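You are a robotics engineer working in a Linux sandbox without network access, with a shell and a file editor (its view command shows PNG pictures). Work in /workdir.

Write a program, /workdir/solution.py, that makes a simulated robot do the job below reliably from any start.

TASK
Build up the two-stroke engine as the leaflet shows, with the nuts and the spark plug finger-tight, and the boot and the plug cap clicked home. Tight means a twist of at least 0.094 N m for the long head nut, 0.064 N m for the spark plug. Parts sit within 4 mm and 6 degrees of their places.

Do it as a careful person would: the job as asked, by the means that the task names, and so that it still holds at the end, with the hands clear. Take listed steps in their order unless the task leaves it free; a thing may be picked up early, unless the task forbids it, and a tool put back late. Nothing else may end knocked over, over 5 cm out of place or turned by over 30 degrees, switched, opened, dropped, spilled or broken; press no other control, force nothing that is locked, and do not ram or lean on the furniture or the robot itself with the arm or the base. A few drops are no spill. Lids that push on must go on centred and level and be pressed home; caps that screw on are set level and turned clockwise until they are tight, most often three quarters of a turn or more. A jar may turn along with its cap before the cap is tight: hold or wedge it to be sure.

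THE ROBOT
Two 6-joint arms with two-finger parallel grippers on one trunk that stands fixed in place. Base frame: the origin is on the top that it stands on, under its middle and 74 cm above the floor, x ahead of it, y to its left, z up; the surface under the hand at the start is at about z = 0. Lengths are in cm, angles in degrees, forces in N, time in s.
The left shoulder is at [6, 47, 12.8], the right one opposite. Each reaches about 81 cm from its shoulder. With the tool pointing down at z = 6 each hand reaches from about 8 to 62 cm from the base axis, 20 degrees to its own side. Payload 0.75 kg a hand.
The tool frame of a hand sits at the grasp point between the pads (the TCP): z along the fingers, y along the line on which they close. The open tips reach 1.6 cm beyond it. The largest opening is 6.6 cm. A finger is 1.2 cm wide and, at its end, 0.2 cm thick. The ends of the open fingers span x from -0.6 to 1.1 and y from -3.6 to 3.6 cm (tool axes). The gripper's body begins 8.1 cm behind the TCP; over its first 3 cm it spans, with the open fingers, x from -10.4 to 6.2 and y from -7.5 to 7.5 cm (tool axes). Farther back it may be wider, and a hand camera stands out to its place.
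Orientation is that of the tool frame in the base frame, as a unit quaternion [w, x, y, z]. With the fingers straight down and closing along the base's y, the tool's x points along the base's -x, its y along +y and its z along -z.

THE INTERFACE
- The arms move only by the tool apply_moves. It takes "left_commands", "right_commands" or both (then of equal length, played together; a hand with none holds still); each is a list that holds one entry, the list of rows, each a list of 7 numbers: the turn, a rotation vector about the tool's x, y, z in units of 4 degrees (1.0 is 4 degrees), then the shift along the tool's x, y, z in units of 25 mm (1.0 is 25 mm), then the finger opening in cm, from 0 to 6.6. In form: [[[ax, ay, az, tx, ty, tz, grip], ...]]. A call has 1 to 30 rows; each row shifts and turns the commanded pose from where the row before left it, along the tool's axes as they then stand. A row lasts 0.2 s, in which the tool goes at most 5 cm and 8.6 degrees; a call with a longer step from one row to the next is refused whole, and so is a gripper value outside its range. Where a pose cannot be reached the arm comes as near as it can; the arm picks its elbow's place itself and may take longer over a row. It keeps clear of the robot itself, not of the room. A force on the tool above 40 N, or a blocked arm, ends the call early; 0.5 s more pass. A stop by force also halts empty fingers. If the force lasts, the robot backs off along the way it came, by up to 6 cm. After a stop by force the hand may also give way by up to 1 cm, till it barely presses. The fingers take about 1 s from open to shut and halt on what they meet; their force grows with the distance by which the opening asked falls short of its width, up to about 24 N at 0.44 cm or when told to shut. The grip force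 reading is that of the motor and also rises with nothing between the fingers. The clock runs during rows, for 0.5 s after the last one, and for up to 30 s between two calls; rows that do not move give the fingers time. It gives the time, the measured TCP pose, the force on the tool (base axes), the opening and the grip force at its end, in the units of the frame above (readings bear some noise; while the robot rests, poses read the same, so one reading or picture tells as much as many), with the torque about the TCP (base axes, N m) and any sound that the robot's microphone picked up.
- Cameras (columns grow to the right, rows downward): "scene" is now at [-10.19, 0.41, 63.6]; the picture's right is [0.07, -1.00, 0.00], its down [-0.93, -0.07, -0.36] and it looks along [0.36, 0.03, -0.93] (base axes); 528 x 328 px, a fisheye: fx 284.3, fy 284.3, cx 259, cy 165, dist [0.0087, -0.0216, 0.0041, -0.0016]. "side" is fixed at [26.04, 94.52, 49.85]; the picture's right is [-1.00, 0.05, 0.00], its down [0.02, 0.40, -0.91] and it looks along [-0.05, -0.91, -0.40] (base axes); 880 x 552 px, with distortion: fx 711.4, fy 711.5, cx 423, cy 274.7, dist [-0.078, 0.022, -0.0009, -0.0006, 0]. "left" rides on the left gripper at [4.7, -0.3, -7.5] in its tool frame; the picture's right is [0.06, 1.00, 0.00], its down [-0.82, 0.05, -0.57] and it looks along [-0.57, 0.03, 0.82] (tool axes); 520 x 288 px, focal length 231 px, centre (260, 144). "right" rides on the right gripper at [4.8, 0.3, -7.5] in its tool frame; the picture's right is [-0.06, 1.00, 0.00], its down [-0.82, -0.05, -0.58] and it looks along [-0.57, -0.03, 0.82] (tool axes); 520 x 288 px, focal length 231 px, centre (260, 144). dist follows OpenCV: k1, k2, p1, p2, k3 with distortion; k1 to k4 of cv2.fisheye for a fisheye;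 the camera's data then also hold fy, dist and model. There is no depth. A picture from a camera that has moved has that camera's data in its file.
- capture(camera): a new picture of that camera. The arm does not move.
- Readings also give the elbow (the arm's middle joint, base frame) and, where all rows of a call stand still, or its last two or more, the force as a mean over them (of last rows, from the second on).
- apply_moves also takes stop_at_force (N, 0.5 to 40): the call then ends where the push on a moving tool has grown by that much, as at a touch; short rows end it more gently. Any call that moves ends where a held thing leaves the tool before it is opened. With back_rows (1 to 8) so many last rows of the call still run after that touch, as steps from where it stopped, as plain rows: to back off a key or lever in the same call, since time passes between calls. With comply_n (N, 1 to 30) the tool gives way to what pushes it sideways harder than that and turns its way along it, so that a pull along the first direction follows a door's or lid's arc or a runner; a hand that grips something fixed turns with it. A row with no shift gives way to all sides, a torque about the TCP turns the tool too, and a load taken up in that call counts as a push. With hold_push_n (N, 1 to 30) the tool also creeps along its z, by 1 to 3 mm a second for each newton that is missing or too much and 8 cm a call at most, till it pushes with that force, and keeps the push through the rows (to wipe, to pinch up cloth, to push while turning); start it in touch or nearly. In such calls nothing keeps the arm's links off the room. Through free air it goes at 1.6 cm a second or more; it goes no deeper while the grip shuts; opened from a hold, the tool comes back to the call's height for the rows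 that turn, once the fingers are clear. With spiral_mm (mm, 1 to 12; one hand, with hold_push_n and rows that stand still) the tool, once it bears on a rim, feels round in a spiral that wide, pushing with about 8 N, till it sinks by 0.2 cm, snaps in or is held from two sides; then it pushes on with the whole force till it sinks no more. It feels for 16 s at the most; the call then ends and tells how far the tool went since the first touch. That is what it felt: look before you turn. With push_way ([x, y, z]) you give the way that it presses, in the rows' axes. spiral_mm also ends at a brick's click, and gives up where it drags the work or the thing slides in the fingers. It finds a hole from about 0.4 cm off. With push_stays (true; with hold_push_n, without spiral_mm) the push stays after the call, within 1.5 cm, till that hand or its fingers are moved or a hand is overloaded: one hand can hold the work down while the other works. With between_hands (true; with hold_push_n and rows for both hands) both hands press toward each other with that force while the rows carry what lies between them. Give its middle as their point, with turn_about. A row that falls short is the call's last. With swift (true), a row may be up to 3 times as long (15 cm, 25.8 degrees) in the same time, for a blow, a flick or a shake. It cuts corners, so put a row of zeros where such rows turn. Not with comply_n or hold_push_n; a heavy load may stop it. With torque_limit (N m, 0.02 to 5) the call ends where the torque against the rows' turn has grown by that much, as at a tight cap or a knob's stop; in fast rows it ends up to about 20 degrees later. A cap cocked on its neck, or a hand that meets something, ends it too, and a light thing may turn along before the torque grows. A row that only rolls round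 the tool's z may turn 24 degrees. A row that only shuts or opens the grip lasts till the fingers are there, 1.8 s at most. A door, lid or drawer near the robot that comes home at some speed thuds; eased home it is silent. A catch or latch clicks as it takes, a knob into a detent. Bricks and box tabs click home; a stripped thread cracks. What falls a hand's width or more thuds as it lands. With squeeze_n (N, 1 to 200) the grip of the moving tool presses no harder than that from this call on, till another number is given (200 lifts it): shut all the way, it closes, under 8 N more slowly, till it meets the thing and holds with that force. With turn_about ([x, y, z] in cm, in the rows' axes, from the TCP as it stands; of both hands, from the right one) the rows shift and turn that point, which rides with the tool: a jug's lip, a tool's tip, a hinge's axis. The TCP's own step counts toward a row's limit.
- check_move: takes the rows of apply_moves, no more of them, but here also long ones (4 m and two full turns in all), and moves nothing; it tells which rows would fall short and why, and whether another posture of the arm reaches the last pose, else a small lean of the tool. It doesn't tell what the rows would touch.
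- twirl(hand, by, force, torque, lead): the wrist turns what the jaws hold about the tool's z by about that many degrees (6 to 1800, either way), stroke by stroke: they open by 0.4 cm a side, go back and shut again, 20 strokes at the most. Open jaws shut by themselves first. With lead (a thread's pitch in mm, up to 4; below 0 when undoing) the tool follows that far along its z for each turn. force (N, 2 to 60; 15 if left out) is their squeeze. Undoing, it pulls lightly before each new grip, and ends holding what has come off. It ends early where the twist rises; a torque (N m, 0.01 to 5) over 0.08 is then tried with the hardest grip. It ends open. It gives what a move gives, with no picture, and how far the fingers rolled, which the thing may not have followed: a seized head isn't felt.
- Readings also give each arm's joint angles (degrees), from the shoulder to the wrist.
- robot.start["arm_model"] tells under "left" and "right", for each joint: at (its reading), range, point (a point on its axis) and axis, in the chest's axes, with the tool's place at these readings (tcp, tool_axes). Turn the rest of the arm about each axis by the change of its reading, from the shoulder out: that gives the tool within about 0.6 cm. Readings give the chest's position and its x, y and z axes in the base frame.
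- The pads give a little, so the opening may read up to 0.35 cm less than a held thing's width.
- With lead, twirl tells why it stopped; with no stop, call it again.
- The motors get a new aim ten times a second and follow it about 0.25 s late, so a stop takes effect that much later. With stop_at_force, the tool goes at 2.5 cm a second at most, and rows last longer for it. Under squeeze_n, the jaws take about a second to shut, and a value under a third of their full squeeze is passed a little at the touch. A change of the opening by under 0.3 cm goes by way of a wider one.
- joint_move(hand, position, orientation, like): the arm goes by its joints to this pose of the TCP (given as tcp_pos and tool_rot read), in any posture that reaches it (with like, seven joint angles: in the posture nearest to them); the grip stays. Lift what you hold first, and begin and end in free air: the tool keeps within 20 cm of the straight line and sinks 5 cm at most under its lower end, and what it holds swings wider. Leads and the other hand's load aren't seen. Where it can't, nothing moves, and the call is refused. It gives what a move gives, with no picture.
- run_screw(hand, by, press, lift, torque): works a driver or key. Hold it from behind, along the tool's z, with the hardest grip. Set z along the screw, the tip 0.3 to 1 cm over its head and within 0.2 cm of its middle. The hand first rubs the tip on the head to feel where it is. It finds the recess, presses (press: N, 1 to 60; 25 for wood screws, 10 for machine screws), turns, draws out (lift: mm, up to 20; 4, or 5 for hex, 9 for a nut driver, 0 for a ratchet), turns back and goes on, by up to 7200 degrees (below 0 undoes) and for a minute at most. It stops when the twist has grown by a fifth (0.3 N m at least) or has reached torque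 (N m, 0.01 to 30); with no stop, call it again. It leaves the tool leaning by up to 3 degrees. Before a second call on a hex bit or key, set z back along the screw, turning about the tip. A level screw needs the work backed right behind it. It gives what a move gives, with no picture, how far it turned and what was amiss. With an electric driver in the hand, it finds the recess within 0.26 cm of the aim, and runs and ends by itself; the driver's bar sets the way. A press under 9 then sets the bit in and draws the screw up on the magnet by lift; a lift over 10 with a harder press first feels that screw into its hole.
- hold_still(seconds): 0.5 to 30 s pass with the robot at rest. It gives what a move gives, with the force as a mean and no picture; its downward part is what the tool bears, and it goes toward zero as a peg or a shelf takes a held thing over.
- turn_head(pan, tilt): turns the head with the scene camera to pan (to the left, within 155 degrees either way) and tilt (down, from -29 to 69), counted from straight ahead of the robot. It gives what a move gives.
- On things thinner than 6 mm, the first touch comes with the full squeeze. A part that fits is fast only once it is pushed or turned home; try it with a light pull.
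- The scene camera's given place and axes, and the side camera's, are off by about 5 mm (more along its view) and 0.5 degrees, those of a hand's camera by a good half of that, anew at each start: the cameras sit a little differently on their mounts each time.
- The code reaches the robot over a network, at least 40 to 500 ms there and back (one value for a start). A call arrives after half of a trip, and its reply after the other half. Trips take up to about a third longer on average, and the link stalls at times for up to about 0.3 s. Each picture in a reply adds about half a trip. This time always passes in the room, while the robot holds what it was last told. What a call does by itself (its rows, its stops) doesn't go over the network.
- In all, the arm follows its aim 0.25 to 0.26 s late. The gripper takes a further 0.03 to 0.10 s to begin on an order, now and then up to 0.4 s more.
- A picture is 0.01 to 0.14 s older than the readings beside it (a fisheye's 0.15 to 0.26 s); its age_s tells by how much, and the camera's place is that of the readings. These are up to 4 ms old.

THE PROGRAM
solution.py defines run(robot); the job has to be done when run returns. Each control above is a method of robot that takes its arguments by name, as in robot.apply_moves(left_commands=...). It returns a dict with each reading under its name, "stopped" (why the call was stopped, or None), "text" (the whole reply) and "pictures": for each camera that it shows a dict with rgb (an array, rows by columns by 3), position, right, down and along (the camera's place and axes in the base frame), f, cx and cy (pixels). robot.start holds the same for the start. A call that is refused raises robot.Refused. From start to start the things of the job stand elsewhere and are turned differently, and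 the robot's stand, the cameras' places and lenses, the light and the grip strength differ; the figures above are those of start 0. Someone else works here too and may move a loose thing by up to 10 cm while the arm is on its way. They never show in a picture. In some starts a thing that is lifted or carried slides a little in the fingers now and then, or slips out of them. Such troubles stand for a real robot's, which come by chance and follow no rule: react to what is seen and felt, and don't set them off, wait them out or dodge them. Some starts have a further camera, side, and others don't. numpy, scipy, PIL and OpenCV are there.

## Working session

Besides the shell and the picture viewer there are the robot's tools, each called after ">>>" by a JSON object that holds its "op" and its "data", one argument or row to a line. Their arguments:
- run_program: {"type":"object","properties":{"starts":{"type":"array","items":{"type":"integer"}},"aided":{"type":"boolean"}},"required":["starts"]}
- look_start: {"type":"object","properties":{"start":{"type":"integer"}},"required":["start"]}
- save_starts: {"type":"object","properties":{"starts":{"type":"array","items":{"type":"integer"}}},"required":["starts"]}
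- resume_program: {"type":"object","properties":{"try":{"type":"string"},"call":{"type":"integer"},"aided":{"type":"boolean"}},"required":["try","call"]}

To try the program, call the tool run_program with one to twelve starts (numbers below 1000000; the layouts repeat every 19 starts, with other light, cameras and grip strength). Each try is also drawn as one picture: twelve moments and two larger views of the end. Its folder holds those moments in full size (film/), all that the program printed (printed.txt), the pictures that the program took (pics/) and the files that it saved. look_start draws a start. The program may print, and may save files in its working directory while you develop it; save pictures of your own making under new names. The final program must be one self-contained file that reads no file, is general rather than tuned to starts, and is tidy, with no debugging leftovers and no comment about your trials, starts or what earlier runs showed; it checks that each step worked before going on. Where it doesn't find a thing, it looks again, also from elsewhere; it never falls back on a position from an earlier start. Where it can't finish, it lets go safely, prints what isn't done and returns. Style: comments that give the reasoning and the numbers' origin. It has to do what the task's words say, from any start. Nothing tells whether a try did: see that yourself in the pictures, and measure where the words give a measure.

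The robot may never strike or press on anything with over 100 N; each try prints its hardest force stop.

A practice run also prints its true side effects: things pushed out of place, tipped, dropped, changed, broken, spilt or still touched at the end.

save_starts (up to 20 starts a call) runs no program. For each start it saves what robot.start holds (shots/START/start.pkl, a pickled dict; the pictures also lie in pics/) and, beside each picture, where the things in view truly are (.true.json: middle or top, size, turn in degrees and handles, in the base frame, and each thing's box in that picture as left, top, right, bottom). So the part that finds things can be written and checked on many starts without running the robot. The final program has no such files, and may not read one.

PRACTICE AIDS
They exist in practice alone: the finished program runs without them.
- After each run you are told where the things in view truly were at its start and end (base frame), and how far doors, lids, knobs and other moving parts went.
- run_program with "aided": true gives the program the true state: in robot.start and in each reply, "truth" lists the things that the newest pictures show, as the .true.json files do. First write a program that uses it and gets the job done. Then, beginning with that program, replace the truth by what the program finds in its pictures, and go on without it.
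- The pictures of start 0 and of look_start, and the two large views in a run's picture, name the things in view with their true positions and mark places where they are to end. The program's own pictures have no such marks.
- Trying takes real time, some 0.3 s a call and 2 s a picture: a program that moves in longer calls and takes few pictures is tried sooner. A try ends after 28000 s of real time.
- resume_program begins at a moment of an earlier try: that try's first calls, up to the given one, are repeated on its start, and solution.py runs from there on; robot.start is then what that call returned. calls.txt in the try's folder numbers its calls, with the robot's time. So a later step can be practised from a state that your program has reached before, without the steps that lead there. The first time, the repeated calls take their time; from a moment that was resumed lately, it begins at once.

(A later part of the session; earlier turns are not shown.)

```bash
cd /workdir; pkill -f top.txt; ls runs/ | tail -30; cut -c1-170 runs/015_start44/log.txt | grep -v "  lower\|  turn True" | head -330
```

```text
014_start19
014_start20
014_start22
014_start25
014_start26
014_start28
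014_start29
014_start30
014_start32
014_start34
014_start35
014_start36
015_start38
015_start39
015_start40
015_start41
015_start44
015_start45
015_start48
015_start49
015_start51
015_start52
015_start54
015_start55
m_0
m_1
m_10
m_13
m_3
m_5
[45 112s] seed barrel [37.95 26.12 4.22] tilt 1 5 fill 1.00 score 0.46 False
[45 112s] seed head [ 19.72 -25.04 1.82] tilt 7 5 fill 1.00 score 0.36 False
[45 112s] seed reed block [26.83 49.22 2.06] tilt 73 3 fill 0.37 score 0.44 False
[45 112s] seed plug cap [ 52.45 -32.33 2.72] tilt 0 5 fill 0.79 score 0.68 False
[45 112s] seed boot [24.43 16.42 2.48] tilt 1 5 fill 1.00 score 0.65 False
[45 112s] seed spark plug [46.99 -0.73 4.11] tilt 1 5 fill 0.45 score 0.26 False
[45 112s] seed nut [51.1 -1.06 1.1 ] tilt 1 5 fill 0.99 score 0.31 False
[45 112s] seed nut [ 44.52 -39.57 1.11] tilt 0 5 fill 0.83 score 0.33 False
[45 112s] seed nut [ 48.58 -14.71 2.01] tilt 5 5 fill 0.71 score 0.32 False
[45 112s] seed nut [ 33.16 -12.09 1.97] tilt 0 5 fill 0.45 score 0.25 False
[45 112s] seed nut [41.15 29.37 1.75] tilt 91 5 fill 0.34 score 0.13 False
[62 171s] seed reed block [26.86 49.28 2.2 ] tilt 71 5 fill 0.47 score 0.51 True
[62 171s] seed spark plug [47. -0.74 4.25] tilt 1 5 fill 0.63 score 0.33 True
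[62 171s] seed nut [ 48.59 -14.66 2. ] tilt 2 5 fill 0.85 score 0.43 True
[62 171s] seed nut [ 33.12 -12.22 2.09] tilt 0 5 fill 0.52 score 0.35 True
[62 171s] checkpoint stock
[62 171s] stock bench [35.84 6.87 1.68] 0
[62 171s] stock crankcase [34.81 6.85 11.51] 0
[62 171s] stock leaflet [62.55 6.05 13.46] 0
[62 171s] stock green gasket [28.74 36.89 2. ] 0
[62 171s] stock copper gasket [40.28 36.92 1.94] 0
[62 171s] stock washer [ 27.41 -10.75 1.94] 0
[62 171s] stock washer [ 27.41 -15.67 1.94] 0
[62 171s] stock washer [ 27.42 -20.7 1.94] 0
[62 171s] stock washer [ 27.44 -25.7 1.95] 0
[62 171s] stock barrel [37.95 26.17 4.23] 1
[62 171s] stock head [ 19.69 -25.08 1.87] 7
[62 171s] stock plug cap [ 52.44 -32.31 2.64] 0
[62 171s] stock boot [24.43 16.42 2.48] 1
[62 171s] stock nut [51.1 -1.06 1.1 ] 1
[62 171s] stock nut [ 44.52 -39.57 1.11] 0
[62 171s] stock reed block [26.86 49.28 2.2 ] 71
[62 171s] stock spark plug [47. -0.74 4.25] 1
[62 171s] stock nut [ 48.59 -14.66 2. ] 2
[62 171s] stock nut [ 33.12 -12.22 2.09] 0
[62 171s] ===== reed block (0, 0) real 1384
[62 171s] plan reed block left [5.42] lean 50 final True [6.6 5.28] 
[64 192s] make_out reed block 0.68 [26.85 49.22 2.21] [([26.7, 48.8, 2.1], -173.0, 72)]
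[66 198s] make_out reed block 0.67 [26.85 49.23 2.22] [([26.7, 48.8, 2.1], -173.0, 72)]
[69 208s] width 4.52 19.6 of 4.48 [-0.04 0. -0.02 0.13 -0.44 -0.41]
[71 212s] in hand 0.65 [26.77 49.12 7.18] 71.2 [([26.6, 48.7, 7.1], -173.0, 72)] w 4.52
[71 212s] plan reed block left [5.] lean 50 final True [0. 5.32] 
[74 228s] in hand 0.7 [35.06 15.33 12.61] 0.4 [([34.8, 15.0, 12.6], 91.0, 0)] w 4.52
[76 234s] in hand 0.71 [34.77 15.29 11.6 ] 0.4 [([34.5, 14.9, 11.5], 90.0, 0)] w 4.52
[78 240s] aim 0 [ 0.03 -0.01 0.05 0.19 -0.24 0.15]
[79 243s] lower 2.0 0 [ 0.02 -0.01 2.14 0.54 0.1 0.46]
[80 246s] lower 0.44 0 [ 0.04 -0.02 0.48 -0.17 0.03 0.14]
[81 248s] lower 0.2 0 [ 0.06 -0.08 0.49 -0.31 -0.35 -0.2 ]
[82 250s] lower 0.2 2.0 [ 0.07 -0.08 0.47 -0.22 -0.38 -0.14]
[86 260s] aim 1 [ 0.01 0.06 -0.04 0.53 -0.29 0.24]
[87 262s] lower 0.2 0 [ 0.04 -0.06 0.5 0.23 -0.29 0.36]
[88 264s] lower 0.2 2.5 [ 0.05 -0.05 0.49 0.28 -0.32 0.4 ]
[92 272s] make_out reed block 0.77 [34.87 15.26 8.6 ] [([34.5, 14.9, 8.7], 91.0, 0)]
[92 272s] seated [ 0.11 -0.02 0.05] 0.1 [([34.5, 14.9, 8.7], 91.0, 0)]
[92 272s] checkpoint 0
[92 272s] ===== boot (0, 0) real 1561
[92 272s] plan boot left [0.8] lean 25 final True [5.6 4.5] 
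[94 278s]  jumped boot 0.67 0.83 [-0.08 0.1 -0.27 0.97 0.68 -3.4 ]
[94 278s] make_out boot 0.83 [24.31 16.43 2.86] [([24.1, 16.1, 2.5], -158.0, 0)]
[96 283s] make_out boot 0.88 [24.32 16.44 2.81] [([24.1, 16.1, 2.5], -158.0, 0)]
[99 293s] width 3.17 19.9 of 3.2 [ 0.02 -0.01 0.05 -0.25 -0.12 -0.03]
[101 297s] in hand 0.89 [24.3 16.34 7.54] 0.2 [([24.1, 16.0, 7.3], -158.0, 0)] w 3.17
[101 297s] plan boot left [0.41] lean 25 final True [0. 4.47] 
[103 306s] in hand 0.8 [34.74 15.22 14.01] 0.5 [([34.5, 14.9, 13.8], 153.0, 0)] w 3.17
[105 311s] in hand 0.78 [35.06 15.34 13.26] 0.3 [([34.8, 15.0, 13.1], 155.0, 1)] w 3.16
[107 318s] aim 0 [-0.03 0.03 0. 0.15 0.38 -0.16]
[108 320s] lower 0.45 0 [ 0.01 -0.03 0.49 0.56 0.89 0.47]
[109 322s] lower 0.2 0 [ 0.06 -0.16 0.17 -0.1 -0.08 -0.16]
[110 325s]  heard: snap
[110 325s] press 4 [ 0.02 -0.1 0.02 -0.19 -0.07 -0.01] True
[114 332s] make_out boot 0.76 [34.84 15.21 11.65] [([34.6, 14.8, 11.5], 155.0, 0)]
[114 332s] seated [-0.05 -0.06 -0.01] 0.3 [([34.6, 14.8, 11.5], 155.0, 0)]
[114 332s] checkpoint 1
[114 332s] ===== green gasket (0, 0) real 1681
[114 332s] plan green gasket left [2.57] lean 35 final True [6.6 6.6] 
[116 342s] make_out green gasket 0.92 [28.67 36.95 2.01] [([28.5, 36.5, 2.0], -90.0, 0)]
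[118 347s] make_out green gasket 0.91 [28.66 36.91 2.01] [([28.5, 36.5, 2.0], -90.0, 0)]
[122 359s] width 5.69 19.9 of 5.8 [-0.09 -0.03 -0. 0.22 -0.02 -0.06]
[124 363s] in hand 0.82 [28.8 36.82 7.09] 0.1 [([28.6, 36.5, 7.0], -90.0, 0)] w 5.69
[124 363s] plan green gasket left [0.57] lean 35 final True [0. 6.6] 
[127 375s] in hand 0.79 [35.24 7. 23.6 ] 0.4 [([34.9, 6.7, 23.6], -90.0, 0)] w 5.69
[129 379s] in hand 0.78 [34.94 6.87 22.63] 0.2 [([34.6, 6.5, 22.6], -90.0, 0)] w 5.69
[134 393s] aim 0 [ 0.03 -0.01 0.01 -0.06 0.21 0.1 ]
[135 395s] lower 10.35 0 [ 0.01 -0.07 10.58 0.39 0.59 -0.36]
[136 398s] lower 10.35 2.0 [-0.03 0.06 10. 0.66 0.68 -0.2 ]
[137 401s] lower 8.31 0 [ 0.11 -0.1 8.52 -0.23 -0.26 -0.14]
[138 403s] lower 8.31 2.0 [ 0.03 0.06 8.26 0.22 -0.11 -0.15]
[139 406s] lower 6.56 0 [-0.11 -0.08 6.64 -0.01 0.14 -0.33]
[140 409s] lower 4.94 0 [ 0.06 -0.09 5.09 -0.25 -0.08 0.01]
[141 412s] lower 3.39 0 [ 0. -0.14 3.64 -0.26 -0.22 -0.18]
[142 414s] lower 3.39 2.0 [ 0.01 -0.01 3.24 0.18 0.09 -0.01]
[143 417s] lower 3 0 [ 0.06 -0.1 3.25 -0.16 -0.16 -0.01]
[144 419s] lower 3 2.0 [-0.09 -0.04 2.77 0.29 0.32 -0.44]
[148 426s] make_out green gasket 0.62 [34.84 6.98 11.39] [([34.5, 6.6, 11.4], -90.0, 0)]
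[148 426s] seated [0.01 0.07 0.02] 0.1 [([34.5, 6.6, 11.4], -90.0, 0)]
[148 426s] checkpoint 2
[148 426s] ===== barrel (0, 0) real 1846
[148 426s] plan barrel left [2.53] lean 15 final True [6.6 6.6] 
[150 437s] make_out barrel 0.88 [37.89 26.17 4.24] [([37.7, 25.7, 4.2], 18.0, 0)]
[152 442s] make_out barrel 0.81 [37.9 26.19 4.24] [([37.7, 25.7, 4.2], 18.0, 0)]
[156 454s] width 5.77 19.8 of 5.8 [-0.01 0.02 0.06 -0.14 -0.41 0.02]
[158 457s] in hand 0.75 [38.01 26.13 9.12] 0.2 [([37.7, 25.7, 9.1], 18.0, 0)] w 5.77
[158 457s] plan barrel left [1.31] lean 14 final True [0. 6.6] 
[161 473s] in hand 0.78 [34.81 6.25 27.31] 0.6 [([34.5, 5.9, 27.3], -90.0, 1)] w 5.77
[163 477s] in hand 0.77 [34.94 5.92 25.73] 0.2 [([34.6, 5.6, 25.7], -90.0, 0)] w 5.77
[169 494s] aim 0 [-0.11 -0.03 0.02 -0.16 0.2 -0.08]
[170 496s] lower 10.15 0 [-0.04 -0.09 10.74 -0.17 0.2 -0.02]
[171 498s] lower 10.15 2.0 [-0.03 -0.05 10.28 0.27 0.47 0.06]
[172 502s] lower 8.56 0 [ 0.05 -0.09 8.56 0. -0.03 -0.02]
[173 505s] lower 6.84 0 [-0.01 -0.17 6.8 -0.26 0.36 -0.01]
[174 508s] lower 5.08 0 [-0.01 -0.16 5.04 -0.07 -0.02 -0.11]
[175 511s] lower 3.32 0 [ 0.01 -0.19 3.27 -0.36 -0.02 -0.05]
[176 514s] lower 1.55 0 [ 0.01 -0.19 1.59 -0.36 -0.04 -0.09]
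[177 517s] lower 0 0 [-0.06 -0.11 0.09 -0.35 -0.05 -0.18]
[181 525s] make_out barrel 0.84 [34.88 6.02 14.83] [([34.6, 5.6, 14.7], -90.0, 0)]
[181 525s] seated [ 0.05 -0.12 0.07] 0.4 [([34.6, 5.6, 14.7], -90.0, 0)]
[181 525s] checkpoint 3
[181 525s] ===== copper gasket (0, 0) real 2034
[181 525s] plan copper gasket left [2.82] lean 20 final True [6.6 6.6] 
[183 534s] make_out copper gasket 0.95 [40.17 36.93 1.98] [([40.0, 36.5, 2.0], -90.0, 0)]
[185 539s] make_out copper gasket 0.95 [40.18 36.92 2.01] [([40.0, 36.5, 2.0], -90.0, 0)]
[189 550s] width 5.7 20.4 of 5.8 [-0.13 0.11 0.01 0.45 0.21 -0.02]
[191 555s] in hand 0.9 [40.34 36.87 6.86] 0.1 [([40.2, 36.5, 6.8], -90.0, 0)] w 5.7
[191 555s] plan copper gasket left [0.78] lean 21 final True [0. 6.6] 
[194 567s] in hand 0.8 [35. 6.9 23.75] 0.6 [([34.7, 6.5, 23.7], -90.0, 0)] w 5.7
[196 572s] in hand 0.84 [34.83 7.07 22.57] 0.3 [([34.5, 6.7, 22.6], -90.0, 1)] w 5.7
[199 581s] aim 0 [-0.02 -0. 0.11 -0.02 0.14 0.07]
[200 584s] lower 3.55 0 [ 0.01 -0.03 3.61 0. 0.06 -0.14]
[201 587s] lower 1.91 0 [-0.04 -0.08 1.81 -0.1 0.21 -0.08]
[202 589s] lower 1 0 [ 0.08 -0.09 1.16 -0.19 -0.11 0.07]
[206 596s] make_out copper gasket 0.83 [34.92 6.82 18.27] [([34.6, 6.4, 18.1], -90.0, 0)]
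[206 596s] seated [ 0.11 -0.1 0.12] 0.3 [([34.6, 6.4, 18.1], -90.0, 0)]
[206 596s] checkpoint 4
[206 596s] ===== head (0, 0) real 2157
[206 596s] plan head right [4.67] lean 30 final True [6.6 6.6] 
[209 612s] make_out head 0.73 [ 19.63 -24.97 1.92] [([19.3, -25.3, 2.0], 126.0, 6)]
[211 618s] make_out head 0.72 [ 19.63 -24.97 1.92] [([19.3, -25.3, 2.0], 126.0, 6)]
[214 627s] width 5.75 19.4 of 5.75 [-0.08 0.03 -0.05 0.37 0.01 0.27]
[216 631s] in hand 0.76 [ 19.75 -24.85 7.11] 6.2 [([19.4, -25.2, 7.1], 126.0, 6)] w 5.75
[216 631s] plan head right [2.03] lean 30 final True [0. 6.6] 
[219 646s]  jumped head 0.37 0.75 [ 0.01 -0. 0.46 -0.1 -0.17 -0. ]
[219 646s] in hand 0.75 [34.98 7.07 24.98] 0.8 [([34.8, 6.6, 24.9], -90.0, 1)] w 5.75
[221 651s] in hand 0.75 [34.88 7.01 23.8 ] 0.2 [([34.7, 6.6, 23.8], -90.0, 0)] w 5.75
[227 667s] aim 0 [ 0.05 0.08 0.01 0.09 0.27 -0.16]
[228 669s] lower 3.35 0 [-0.02 0.04 3.82 -0.28 0.5 0.04]
[229 672s] lower 3.35 2.0 [-0.03 -0.1 2.81 -0.78 0.49 0.02]
[230 675s] lower 1.11 0 [-0.02 0.11 1.22 -0.03 -0.01 0.1 ]
[231 677s] lower 0 0 [ 0.01 0.07 -0.02 0.02 0.18 0.09]
[235 686s] make_out head 0.71 [34.84 7.04 19.67] [([34.6, 6.6, 19.6], -90.0, 0)]
[235 686s] seated [0.05 0.17 0.03] 0.5 [([34.6, 6.6, 19.6], -90.0, 0)]
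[235 686s] checkpoint 5
[235 686s] ===== washer (2.1, 2.5) real 2343
[235 686s] plan washer left [4.] lean 25 final True [3.89 2.79] 
[239 711s] make_out washer 0.91 [ 27.33 -10.65 1.93] [([27.0, -11.0, 2.0], -90.0, 0)]
[241 717s] make_out washer 0.92 [ 27.33 -10.65 1.95] [([27.0, -11.0, 2.0], -90.0, 0)]
[245 729s] width 1.41 19.5 of 1.49 [-0. -0. -0.07 0.07 0.13 -0.16]
[247 733s] in hand 0.93 [ 27.32 -10.57 6.18] 0.7 [([27.0, -10.9, 6.2], -90.0, 1)] w 1.41
[247 733s] plan washer left [2.02] lean 25 final True [0. 2.71] 
[250 749s] in hand 0.82 [36.87 9.37 23.42] 0.2 [([36.6, 8.9, 23.4], 177.0, 0)] w 1.4
[252 754s] in hand 0.88 [36.81 9.38 22.69] 0.1 [([36.6, 9.0, 22.7], 177.0, 0)] w 1.4
[253 758s] aim 0 [-0.04 0.01 -0.03 0.53 0.23 0.06]
[254 761s] lower 0.55 0 [-0.02 0.03 0.85 0.84 0. -1.06]
[255 763s] lower 0.55 2.0 [-0.1 0.08 0.59 1.04 -0.15 -2.15]
[259 771s] make_out washer 0.81 [36.83 9.45 21.18] [([36.6, 9.0, 21.1], 178.0, 0)]
[259 771s] seated [-0.12 0.04 0.02] 0.0 [([36.6, 9.0, 21.1], 178.0, 0)]
[259 771s] checkpoint 6
[259 771s] ===== washer (-2.1, -2.5) real 2493
[259 771s] plan washer right [4.01] lean 25 final True [3.89 2.79] 
[262 788s] make_out washer 0.9 [ 27.36 -15.65 1.93] [([27.0, -16.0, 2.0], -90.0, 0)]
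[264 794s] make_out washer 0.92 [ 27.36 -15.66 1.93] [([27.0, -16.0, 2.0], -90.0, 0)]
[267 803s] width 1.35 19.6 of 1.49 [ 0.03 -0.04 0.04 0.2 -0.27 0.1 ]
[269 807s] in hand 0.93 [ 27.48 -15.36 7.34] 0.1 [([27.1, -15.7, 7.3], -84.0, 1)] w 1.35
[269 807s] plan washer right [2.83] lean 25 final True [0. 2.65] 
[272 819s] in hand 0.86 [32.83 4.41 23.89] 0.2 [([32.5, 4.0, 23.8], 21.0, 1)] w 1.35
[274 824s] in hand 0.87 [32.86 4.46 23.01] 0.2 [([32.6, 4.1, 23.0], 21.0, 1)] w 1.35
[278 835s] aim 0 [ 0. 0.02 -0.01 -0.38 0.05 1.05]
[279 837s] lower 0.55 0 [-0.04 -0.02 0.98 -1.03 0.39 1.16]
[280 839s] lower 0.55 2.0 [-0.01 -0.03 0.69 -1.5 0.97 0.31]
[281 842s] lower 0.5 0 [-0.01 0.12 0.72 0.21 -0.06 0.09]
[282 845s] lower 0.5 2.0 [-0.01 0.12 0.7 0.31 -0.17 0.16]
[288 858s] aim 1 [ 0.03 0. 0.05 -1.12 -0.48 2.46]
[289 861s] lower 0.5 0 [-0.12 -0.05 0.69 -1.69 -0.4 3.49]
[290 863s] lower 0.5 2.5 [-0.07 -0.04 0.66 0.12 0.14 -0.53]
[294 870s] make_out washer 0.8 [32.71 4.4 21.19] [([32.4, 3.9, 21.1], 18.0, 0)]
[294 870s] seated [-0.05 0.04 0.04] 0.0 [([32.4, 3.9, 21.1], 18.0, 0)]
[294 870s] checkpoint 7
[294 870s] ===== washer (2.1, -2.5) real 2796
[294 870s] plan washer right [3.55] lean 30 final True [3.89 2.79] 
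[296 880s]  jumped washer 0.79 0.84 [ 0. -0.06 -0.15 1.15 -0.13 -0.22]
[296 880s] make_out washer 0.84 [ 27.37 -20.74 2.08] [([27.0, -21.0, 2.0], -90.0, 0)]
[298 885s]  jumped washer 0.42 0.83 [-0. 0.13 0.01 0.96 -0.79 -0.33]
[298 885s] make_out washer 0.83 [ 27.38 -20.6 2.09] [([27.0, -21.0, 2.0], -90.0, 0)]
[302 897s] width 1.39 20.0 of 1.49 [-0.09 -0. 0.03 0.26 0.02 -0.23]
[304 901s] in hand 0.79 [ 27.58 -20.49 7.12] 2.4 [([27.2, -20.8, 7.0], -90.0, 1)] w 1.39
[304 901s] plan washer right [1.5] lean 30 final True [0. 2.69] 
[306 910s] in hand 0.87 [36.99 4.3 23.65] 0.2 [([36.7, 3.9, 23.6], 89.0, 3)] w 1.39
[308 915s] in hand 0.77 [37.01 4.56 22.78] 0.4 [([36.7, 4.1, 22.6], 89.0, 2)] w 1.39
[314 930s] aim 0 [-0.07 -0. 0.1 0.12 0.03 0.05]
[315 933s] lower 0.55 0 [ 0.01 0.02 0.61 0.16 -0.05 -0.13]
[319 940s] make_out washer 0.78 [36.93 4.39 21.2 ] [([36.6, 4.0, 21.1], 89.0, 0)]
[319 940s] seated [-0.02 0.04 0.01] 0.0 [([36.6, 4.0, 21.1], 89.0, 0)]
[319 940s] checkpoint 8
[319 940s] ===== washer (-2.1, 2.5) real 2937
[319 940s] plan washer right [5.] lean 35 final True [3.89 2.79] 
[321 950s] make_out washer 0.9 [ 27.41 -25.66 1.93] [([27.0, -26.0, 2.0], -90.0, 0)]
[323 955s] make_out washer 0.92 [ 27.42 -25.65 1.93] [([27.0, -26.0, 2.0], -90.0, 0)]
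[326 964s] width 1.41 20.1 of 1.49 [-0.02 -0.09 -0.08 -0.03 -0.17 -0.16]
[328 968s] in hand 0.92 [ 27.47 -25.56 7.1 ] 1.0 [([27.1, -25.9, 7.2], -90.0, 0)] w 1.41
[328 968s] plan washer right [1.38] lean 34 final True [0. 2.71] 
[331 980s] in hand 0.86 [32.97 9.27 24.11] 0.7 [([32.6, 8.9, 24.1], -90.0, 1)] w 1.41
[333 985s] in hand 0.85 [32.9 9.45 22.82] 0.6 [([32.6, 9.0, 22.8], -90.0, 1)] w 1.41
[339 1001s] aim 0 [ 0.01 0.01 0.28 -0.31 -0.03 0.98]
[340 1003s] lower 0.55 0 [-0.08 -0.05 1.07 -1.09 0.08 1.71]
[341 1006s] lower 0.55 2.0 [-0.06 0.01 0.61 -0.85 0.18 1.52]
[345 1013s] make_out washer 0.82 [32.69 9.38 21.23] [([32.4, 9.0, 21.1], -86.0, 0)]
[345 1013s] seated [-0.03 0.05 0.01] 0.0 [([32.4, 9.0, 21.1], -86.0, 0)]
[345 1013s] checkpoint 9
[345 1013s] ===== nut (2.1, 2.5) real 3086
[345 1013s] plan nut right [9.6] lean -50 final True [2.19 2.59] 
[347 1025s] make_out nut 0.48 [51.11 -0.88 1. ] [([50.7, -1.5, 1.2], 70.0, 0)]
[349 1030s] make_out nut 0.58 [51.09 -0.95 1.06] [([50.7, -1.5, 1.2], 70.0, 0)]
[352 1040s] width 1.41 20.0 of 1.49 [-0.09 -0.01 0.02 0.01 -0.06 0.32]
[354 1044s] in hand 0.7 [51.3 -0.81 6. ] 2.3 [([50.9, -1.4, 6.0], 70.0, 1)] w 1.41
[354 1044s] plan nut right [5.64] lean -49 final True [0. 2.71] 
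[356 1053s] in hand 0.6 [37.17 9.29 24.69] 0.2 [([36.8, 8.7, 24.6], 75.0, 2)] w 1.41
[358 1057s] in hand 0.57 [36.98 9.33 23.95] 0.8 [([36.7, 8.8, 23.9], 76.0, 2)] w 1.41
[364 1073s] aim 0 [ 0.08 0.1 0.34 0.47 0.35 -0.37]
[365 1075s] set on [-0.04 0.02 0.75 -0.19 0.86 -0.33]
[367 1081s] pulled 0.71 0.61
[370 1091s] in hand 0.59 [37.04 9.45 23.78] 0.4 [([36.7, 8.9, 23.7], 76.0, 2)] w 1.41
[376 1107s] aim 1 [-0.07 -0.01 0.07 -0.9 0.6 -0.01]
[377 1109s] set on [-0.02 0.01 0.78 -1.6 -0.54 1.24]
[379 1115s] pulled 0.76 0.74
[382 1124s] in hand 0.59 [36.99 9.47 23.78] 0.4 [([36.7, 8.8, 23.8], 76.0, 2)] w 1.41
[388 1140s] aim 2 [ 0.07 -0.04 -0.18 -0.63 0.68 -1.3 ]
[389 1142s] set on [-0.02 -0.08 0.75 -1.01 0.1 -0.14]
[391 1148s] pulled 0.76 0.63
[394 1158s] in hand 0.59 [36.94 9.45 23.81] 0.3 [([36.6, 8.8, 23.8], 77.0, 2)] w 1.41
[400 1174s] aim 3 [-0.11 0.08 0.12 -0.36 0.41 0.3 ]
[401 1176s] set on [-0.01 0.25 0.77 -0.08 0.1 -0.06]
[403 1182s] pulled 0.58 0.01
[407 1189s]  jumped nut 0.18 0.51 [ 0.11 -0.06 0.26 -1.47 -23.75 3.85]
[407 1189s] make_out nut 0.51 [37.01 9.53 23. ] [([36.6, 9.0, 23.0], 67.0, 0)]
[407 1189s] seated [0.13 0.22 0.51] 0.7 [([36.6, 9.0, 23.0], 67.0, 0)]
[407 1189s] screw nut left 0 -155 -490
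[414 1221s] turn True True 321 361 w 1.28 T [-0.06 -0.18 0.1 ] [([36.6, 9.0, 22.9], 111.0, 0)]
[416 1235s] turn True True 300 660 w 1.27 T [0.15 0.11 0.08] [([36.6, 9.0, 22.8], 171.0, 0)]
[418 1247s] turn True True 300 961 w 1.25 T [0.13 0.18 0.09] [([36.6, 9.0, 22.8], -129.0, 0)]
[420 1259s] turn True True 300 1261 w 1.26 T [-0.07 0.05 0.08] [([36.6, 9.0, 22.7], -69.0, 0)]
[422 1270s] turn True True 300 1560 w 1.28 T [0.05 0.18 0.07] [([36.6, 9.0, 22.6], -9.0, 0)]
[424 1286s] turn True True 300 1861 w 1.3 T [-0.14 -0.07 0.1 ] [([36.6, 9.0, 22.5], 51.0, 0)]
[426 1298s] turn True True 149 2009 w 1.26 T [-0.1 0.06 0.04] [([36.6, 9.0, 22.5], -98.0, 0)]
[428 1309s] turn False True 151 2160 w 1.26 T [-0.04 0. 0.21] [([36.6, 9.0, 22.4], 111.0, 0)]
[430 1319s]  stopped in row 4 (left hand): the torque grew by the amount asked; the commanded pose is now the measured one
[430 1319s] turn False False 11 2172 w 1.25 T [-0.17 0. -0.23] [([36.6, 9.0, 22.4], 99.0, 0)]
[431 1322s]  stopped in row 4 (left hand): the torque grew by the amount asked; the commanded pose is now the measured one
[431 1322s] turn False False 4 2176 w 1.25 T [-0.18 -0.01 -0.16] [([36.6, 9.0, 22.4], 97.0, 0)]
[435 1328s] make_out nut 0.34 [36.88 9.41 22.49] [([36.6, 9.0, 22.4], 97.0, 0)]
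[435 1328s] tight 2176 [-0.04 0.09 0.01] [([36.6, 9.0, 22.4], 97.0, 0)]
[435 1328s] checkpoint 10
[435 1328s] ===== nut (-2.1, -2.5) real 3835
[435 1328s] plan nut right [2.57] lean 45 final True [3.69 2.79] 
[439 1344s] make_out nut 0.55 [ 44.54 -39.52 1.1 ] [([44.0, -39.9, 1.2], 154.0, 0)]
[441 1349s] make_out nut 0.56 [ 44.54 -39.51 1.06] [([44.0, -39.9, 1.2], 154.0, 0)]
[441 1349s] nut end 0.95 12.160048 10.590741
[441 1349s] plan nut right [3.37] lean 45 final True [3.69 2.79] 
[443 1358s] make_out nut 0.49 [ 44.51 -39.51 1.1 ] [([44.0, -39.9, 1.2], 154.0, 0)]
[445 1363s] make_out nut 0.5 [ 44.49 -39.5 1.1 ] [([44.0, -39.9, 1.2], 154.0, 0)]
[445 1363s] nut end 0.95 16.564035 10.865103
[450 1377s] width 1.27 19.8 of 1.29 [-0.06 -0.02 -0.05 0.33 0.2 0. ]
[452 1381s] in hand 0.56 [ 44.51 -39.4 5.97] 1.7 [([44.0, -39.9, 6.1], 151.0, 0)] w 1.27
[452 1381s] plan nut right [0.55] lean 45 final True [0. 2.57] 
[455 1395s]  jumped nut 0.37 0.54 [-0. 0. -0.08 2.11 -0.01 -0.73]
[455 1395s] in hand 0.54 [33.2 4.42 25.15] 2.7 [([32.8, 4.0, 25.2], 75.0, 2)] w 1.27
[457 1400s] in hand 0.45 [32.71 4.32 23.78] 1.1 [([32.4, 3.9, 23.8], 75.0, 1)] w 1.27
[459 1407s] aim 0 [ 0. -0.01 -0.01 -1.11 1.02 0.18]
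[460 1410s] set on [ 0.04 0.07 0.56 -1.41 1.42 -0.2 ]
[462 1416s] pulled 0.5 0.01
[466 1423s] make_out nut 0.56 [32.75 4.37 23.06] [([32.4, 4.0, 23.0], 34.0, 0)]
[466 1423s] seated [0.03 0.06 0.6 ] 0.1 [([32.4, 4.0, 23.0], 34.0, 0)]
[466 1423s] screw nut left -8 -260 -400
[473 1455s] turn True True 134 174 w 1.26 T [ 0.04 -0.07 0.15] [([32.4, 4.0, 23.0], -100.0, 0)]
[475 1462s] turn True True 120 294 w 1.26 T [ 0.03 -0.14 0.09] [([32.4, 4.0, 22.9], 140.0, 0)]
[477 1470s] turn True True 120 414 w 1.28 T [-0.02 -0.09 0.1 ] [([32.4, 4.0, 22.9], 20.0, 0)]
[479 1477s] turn True True 120 534 w 1.28 T [ 0.07 -0.03 0.14] [([32.4, 4.0, 22.9], -100.0, 0)]
[481 1484s] turn True True 120 654 w 1.27 T [-0.06 -0.07 0.18] [([32.4, 4.0, 22.8], 140.0, 0)]
[483 1492s] turn True True 120 774 w 1.29 T [-0.02 -0.1 0.13] [([32.4, 4.0, 22.8], 20.0, 0)]
[485 1501s] turn True True 120 894 w 1.27 T [ 0.06 -0.11 0.16] [([32.4, 4.0, 22.8], -100.0, 0)]
[487 1509s] turn True True 120 1014 w 1.27 T [ 0.01 -0.06 0.17] [([32.4, 4.0, 22.7], 140.0, 0)]
[489 1516s] turn True True 120 1133 w 1.26 T [ 0.03 -0.04 0.13] [([32.4, 4.0, 22.7], 21.0, 0)]
[491 1524s] turn True True 120 1254 w 1.25 T [ 0.03 -0.12 0.13] [([32.4, 4.0, 22.7], -99.0, 0)]
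[493 1532s] turn True True 120 1374 w 1.26 T [-0.09 -0.14 0.15] [([32.4, 4.0, 22.6], 140.0, 0)]
[495 1540s] turn True True 120 1493 w 1.27 T [ 0.01 -0.16 0.15] [([32.4, 4.0, 22.6], 21.0, 0)]
[497 1549s] turn True True 121 1614 w 1.27 T [ 0.02 -0.16 0.16] [([32.4, 4.0, 22.6], -100.0, 0)]
[499 1557s] turn True True 119 1733 w 1.26 T [-0.1 -0.03 0.13] [([32.4, 4.0, 22.5], 141.0, 0)]
[501 1564s] turn True True 120 1853 w 1.23 T [-0.08 -0.11 0.11] [([32.4, 4.0, 22.5], 21.0, 0)]
[503 1572s] turn True True 120 1973 w 1.29 T [-0.05 -0.12 0.13] [([32.4, 4.0, 22.5], -99.0, 0)]
[505 1587s] turn False True 120 2093 w 1.23 T [-0.12 -0.16 0.11] [([32.4, 4.0, 22.4], 141.0, 0)]
[507 1600s]  stopped in row 18 (left hand): the torque grew by the amount asked; the commanded pose is now the measured one
[507 1600s] turn False False 78 2172 w 1.28 T [ 0.16 0.14 -0.23] [([32.4, 4.0, 22.4], 63.0, 0)]
[508 1603s]  stopped in row 4 (left hand): the torque grew by the amount asked; the commanded pose is now the measured one
[508 1603s] turn False False 2 2174 w 1.28 T [ 0.14 0.14 -0.2 ] [([32.4, 4.0, 22.4], 61.0, 0)]
[512 1610s] make_out nut 0.46 [32.72 4.29 22.45] [([32.4, 4.0, 22.4], 61.0, 0)]
[512 1610s] tight 2174 [ 0.01 -0.01 -0.01] [([32.4, 4.0, 22.4], 61.0, 0)]
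[512 1610s] checkpoint 11
[512 1610s] ===== nut (2.1, -2.5) real 4471
[512 1610s] plan nut right [6.3] lean -30 final True [3.69 2.59] 
[516 1628s] make_out nut 0.53 [ 48.57 -14.53 1.9 ] [([48.1, -15.0, 2.1], 89.0, 0)]
[518 1633s] make_out nut 0.57 [ 48.58 -14.53 1.91] [([48.1, -15.0, 2.1], 89.0, 0)]
[518 1633s] nut end 0.65 10.626503 10.974901
[522 1645s] width 1.25 19.5 of 1.29 [-0.06 -0.02 -0.05 -0.01 -0.02 0.11]
[524 1649s] in hand 0.39 [ 48.54 -14.47 6.85] 0.7 [([48.1, -15.0, 7.0], 90.0, 0)] w 1.25
[524 1649s] plan nut right [4.2] lean -30 final True [0. 2.55] 
[526 1657s] in hand 0.36 [37.34 4.44 25.03] 0.7 [([37.0, 3.8, 25.1], 105.0, 1)] w 1.25
[528 1662s] in hand 0.34 [37.11 4.61 24.47] 1.3 [([36.8, 4.0, 24.6], 105.0, 2)] w 1.25
[534 1679s] aim 0 [-0.06 -0.06 -0.02 -0.27 0.12 0.5 ]
[535 1681s] set on [-0.11 -0.1 0.79 -0.83 0.27 0.95]
[537 1687s] pulled 0.68 1.01
[540 1697s] in hand 0.33 [36.87 4.41 23.95] 0.4 [([36.6, 3.8, 24.1], 105.0, 1)] w 1.25
[544 1708s] aim 1 [-0.03 0.03 0.13 -1.15 -0.52 2.14]
[545 1710s] set on [-0.01 0.06 0.51 0.03 -0.24 0.05]
[547 1717s] pulled 0.51 0.01
[551 1724s] make_out nut 0.51 [36.91 4.33 23.02] [([36.6, 4.0, 23.0], 65.0, 0)]
[551 1724s] seated [0. 0.03 0.61] 0.3 [([36.6, 4.0, 23.0], 65.0, 0)]
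[551 1724s] screw nut left -22 -255 -395
[557 1753s] turn True True 100 140 w 1.27 T [-0.02 -0.1 0.09] [([36.6, 4.0, 23.0], -35.0, 0)]
[559 1762s] turn True True 120 260 w 1.29 T [ 0.07 -0.08 0.1 ] [([36.6, 4.0, 23.0], -154.0, 0)]
[561 1772s] turn True True 120 380 w 1.25 T [ 0.02 -0.1 0.18] [([36.6, 4.0, 22.9], 86.0, 0)]
[563 1782s] turn True True 120 500 w 1.25 T [ 0.04 -0.1 0.12] [([36.6, 4.0, 22.9], -34.0, 0)]
[565 1792s] turn True True 120 620 w 1.28 T [-0.09 -0.05 0.15] [([36.6, 4.0, 22.9], -155.0, 0)]
```

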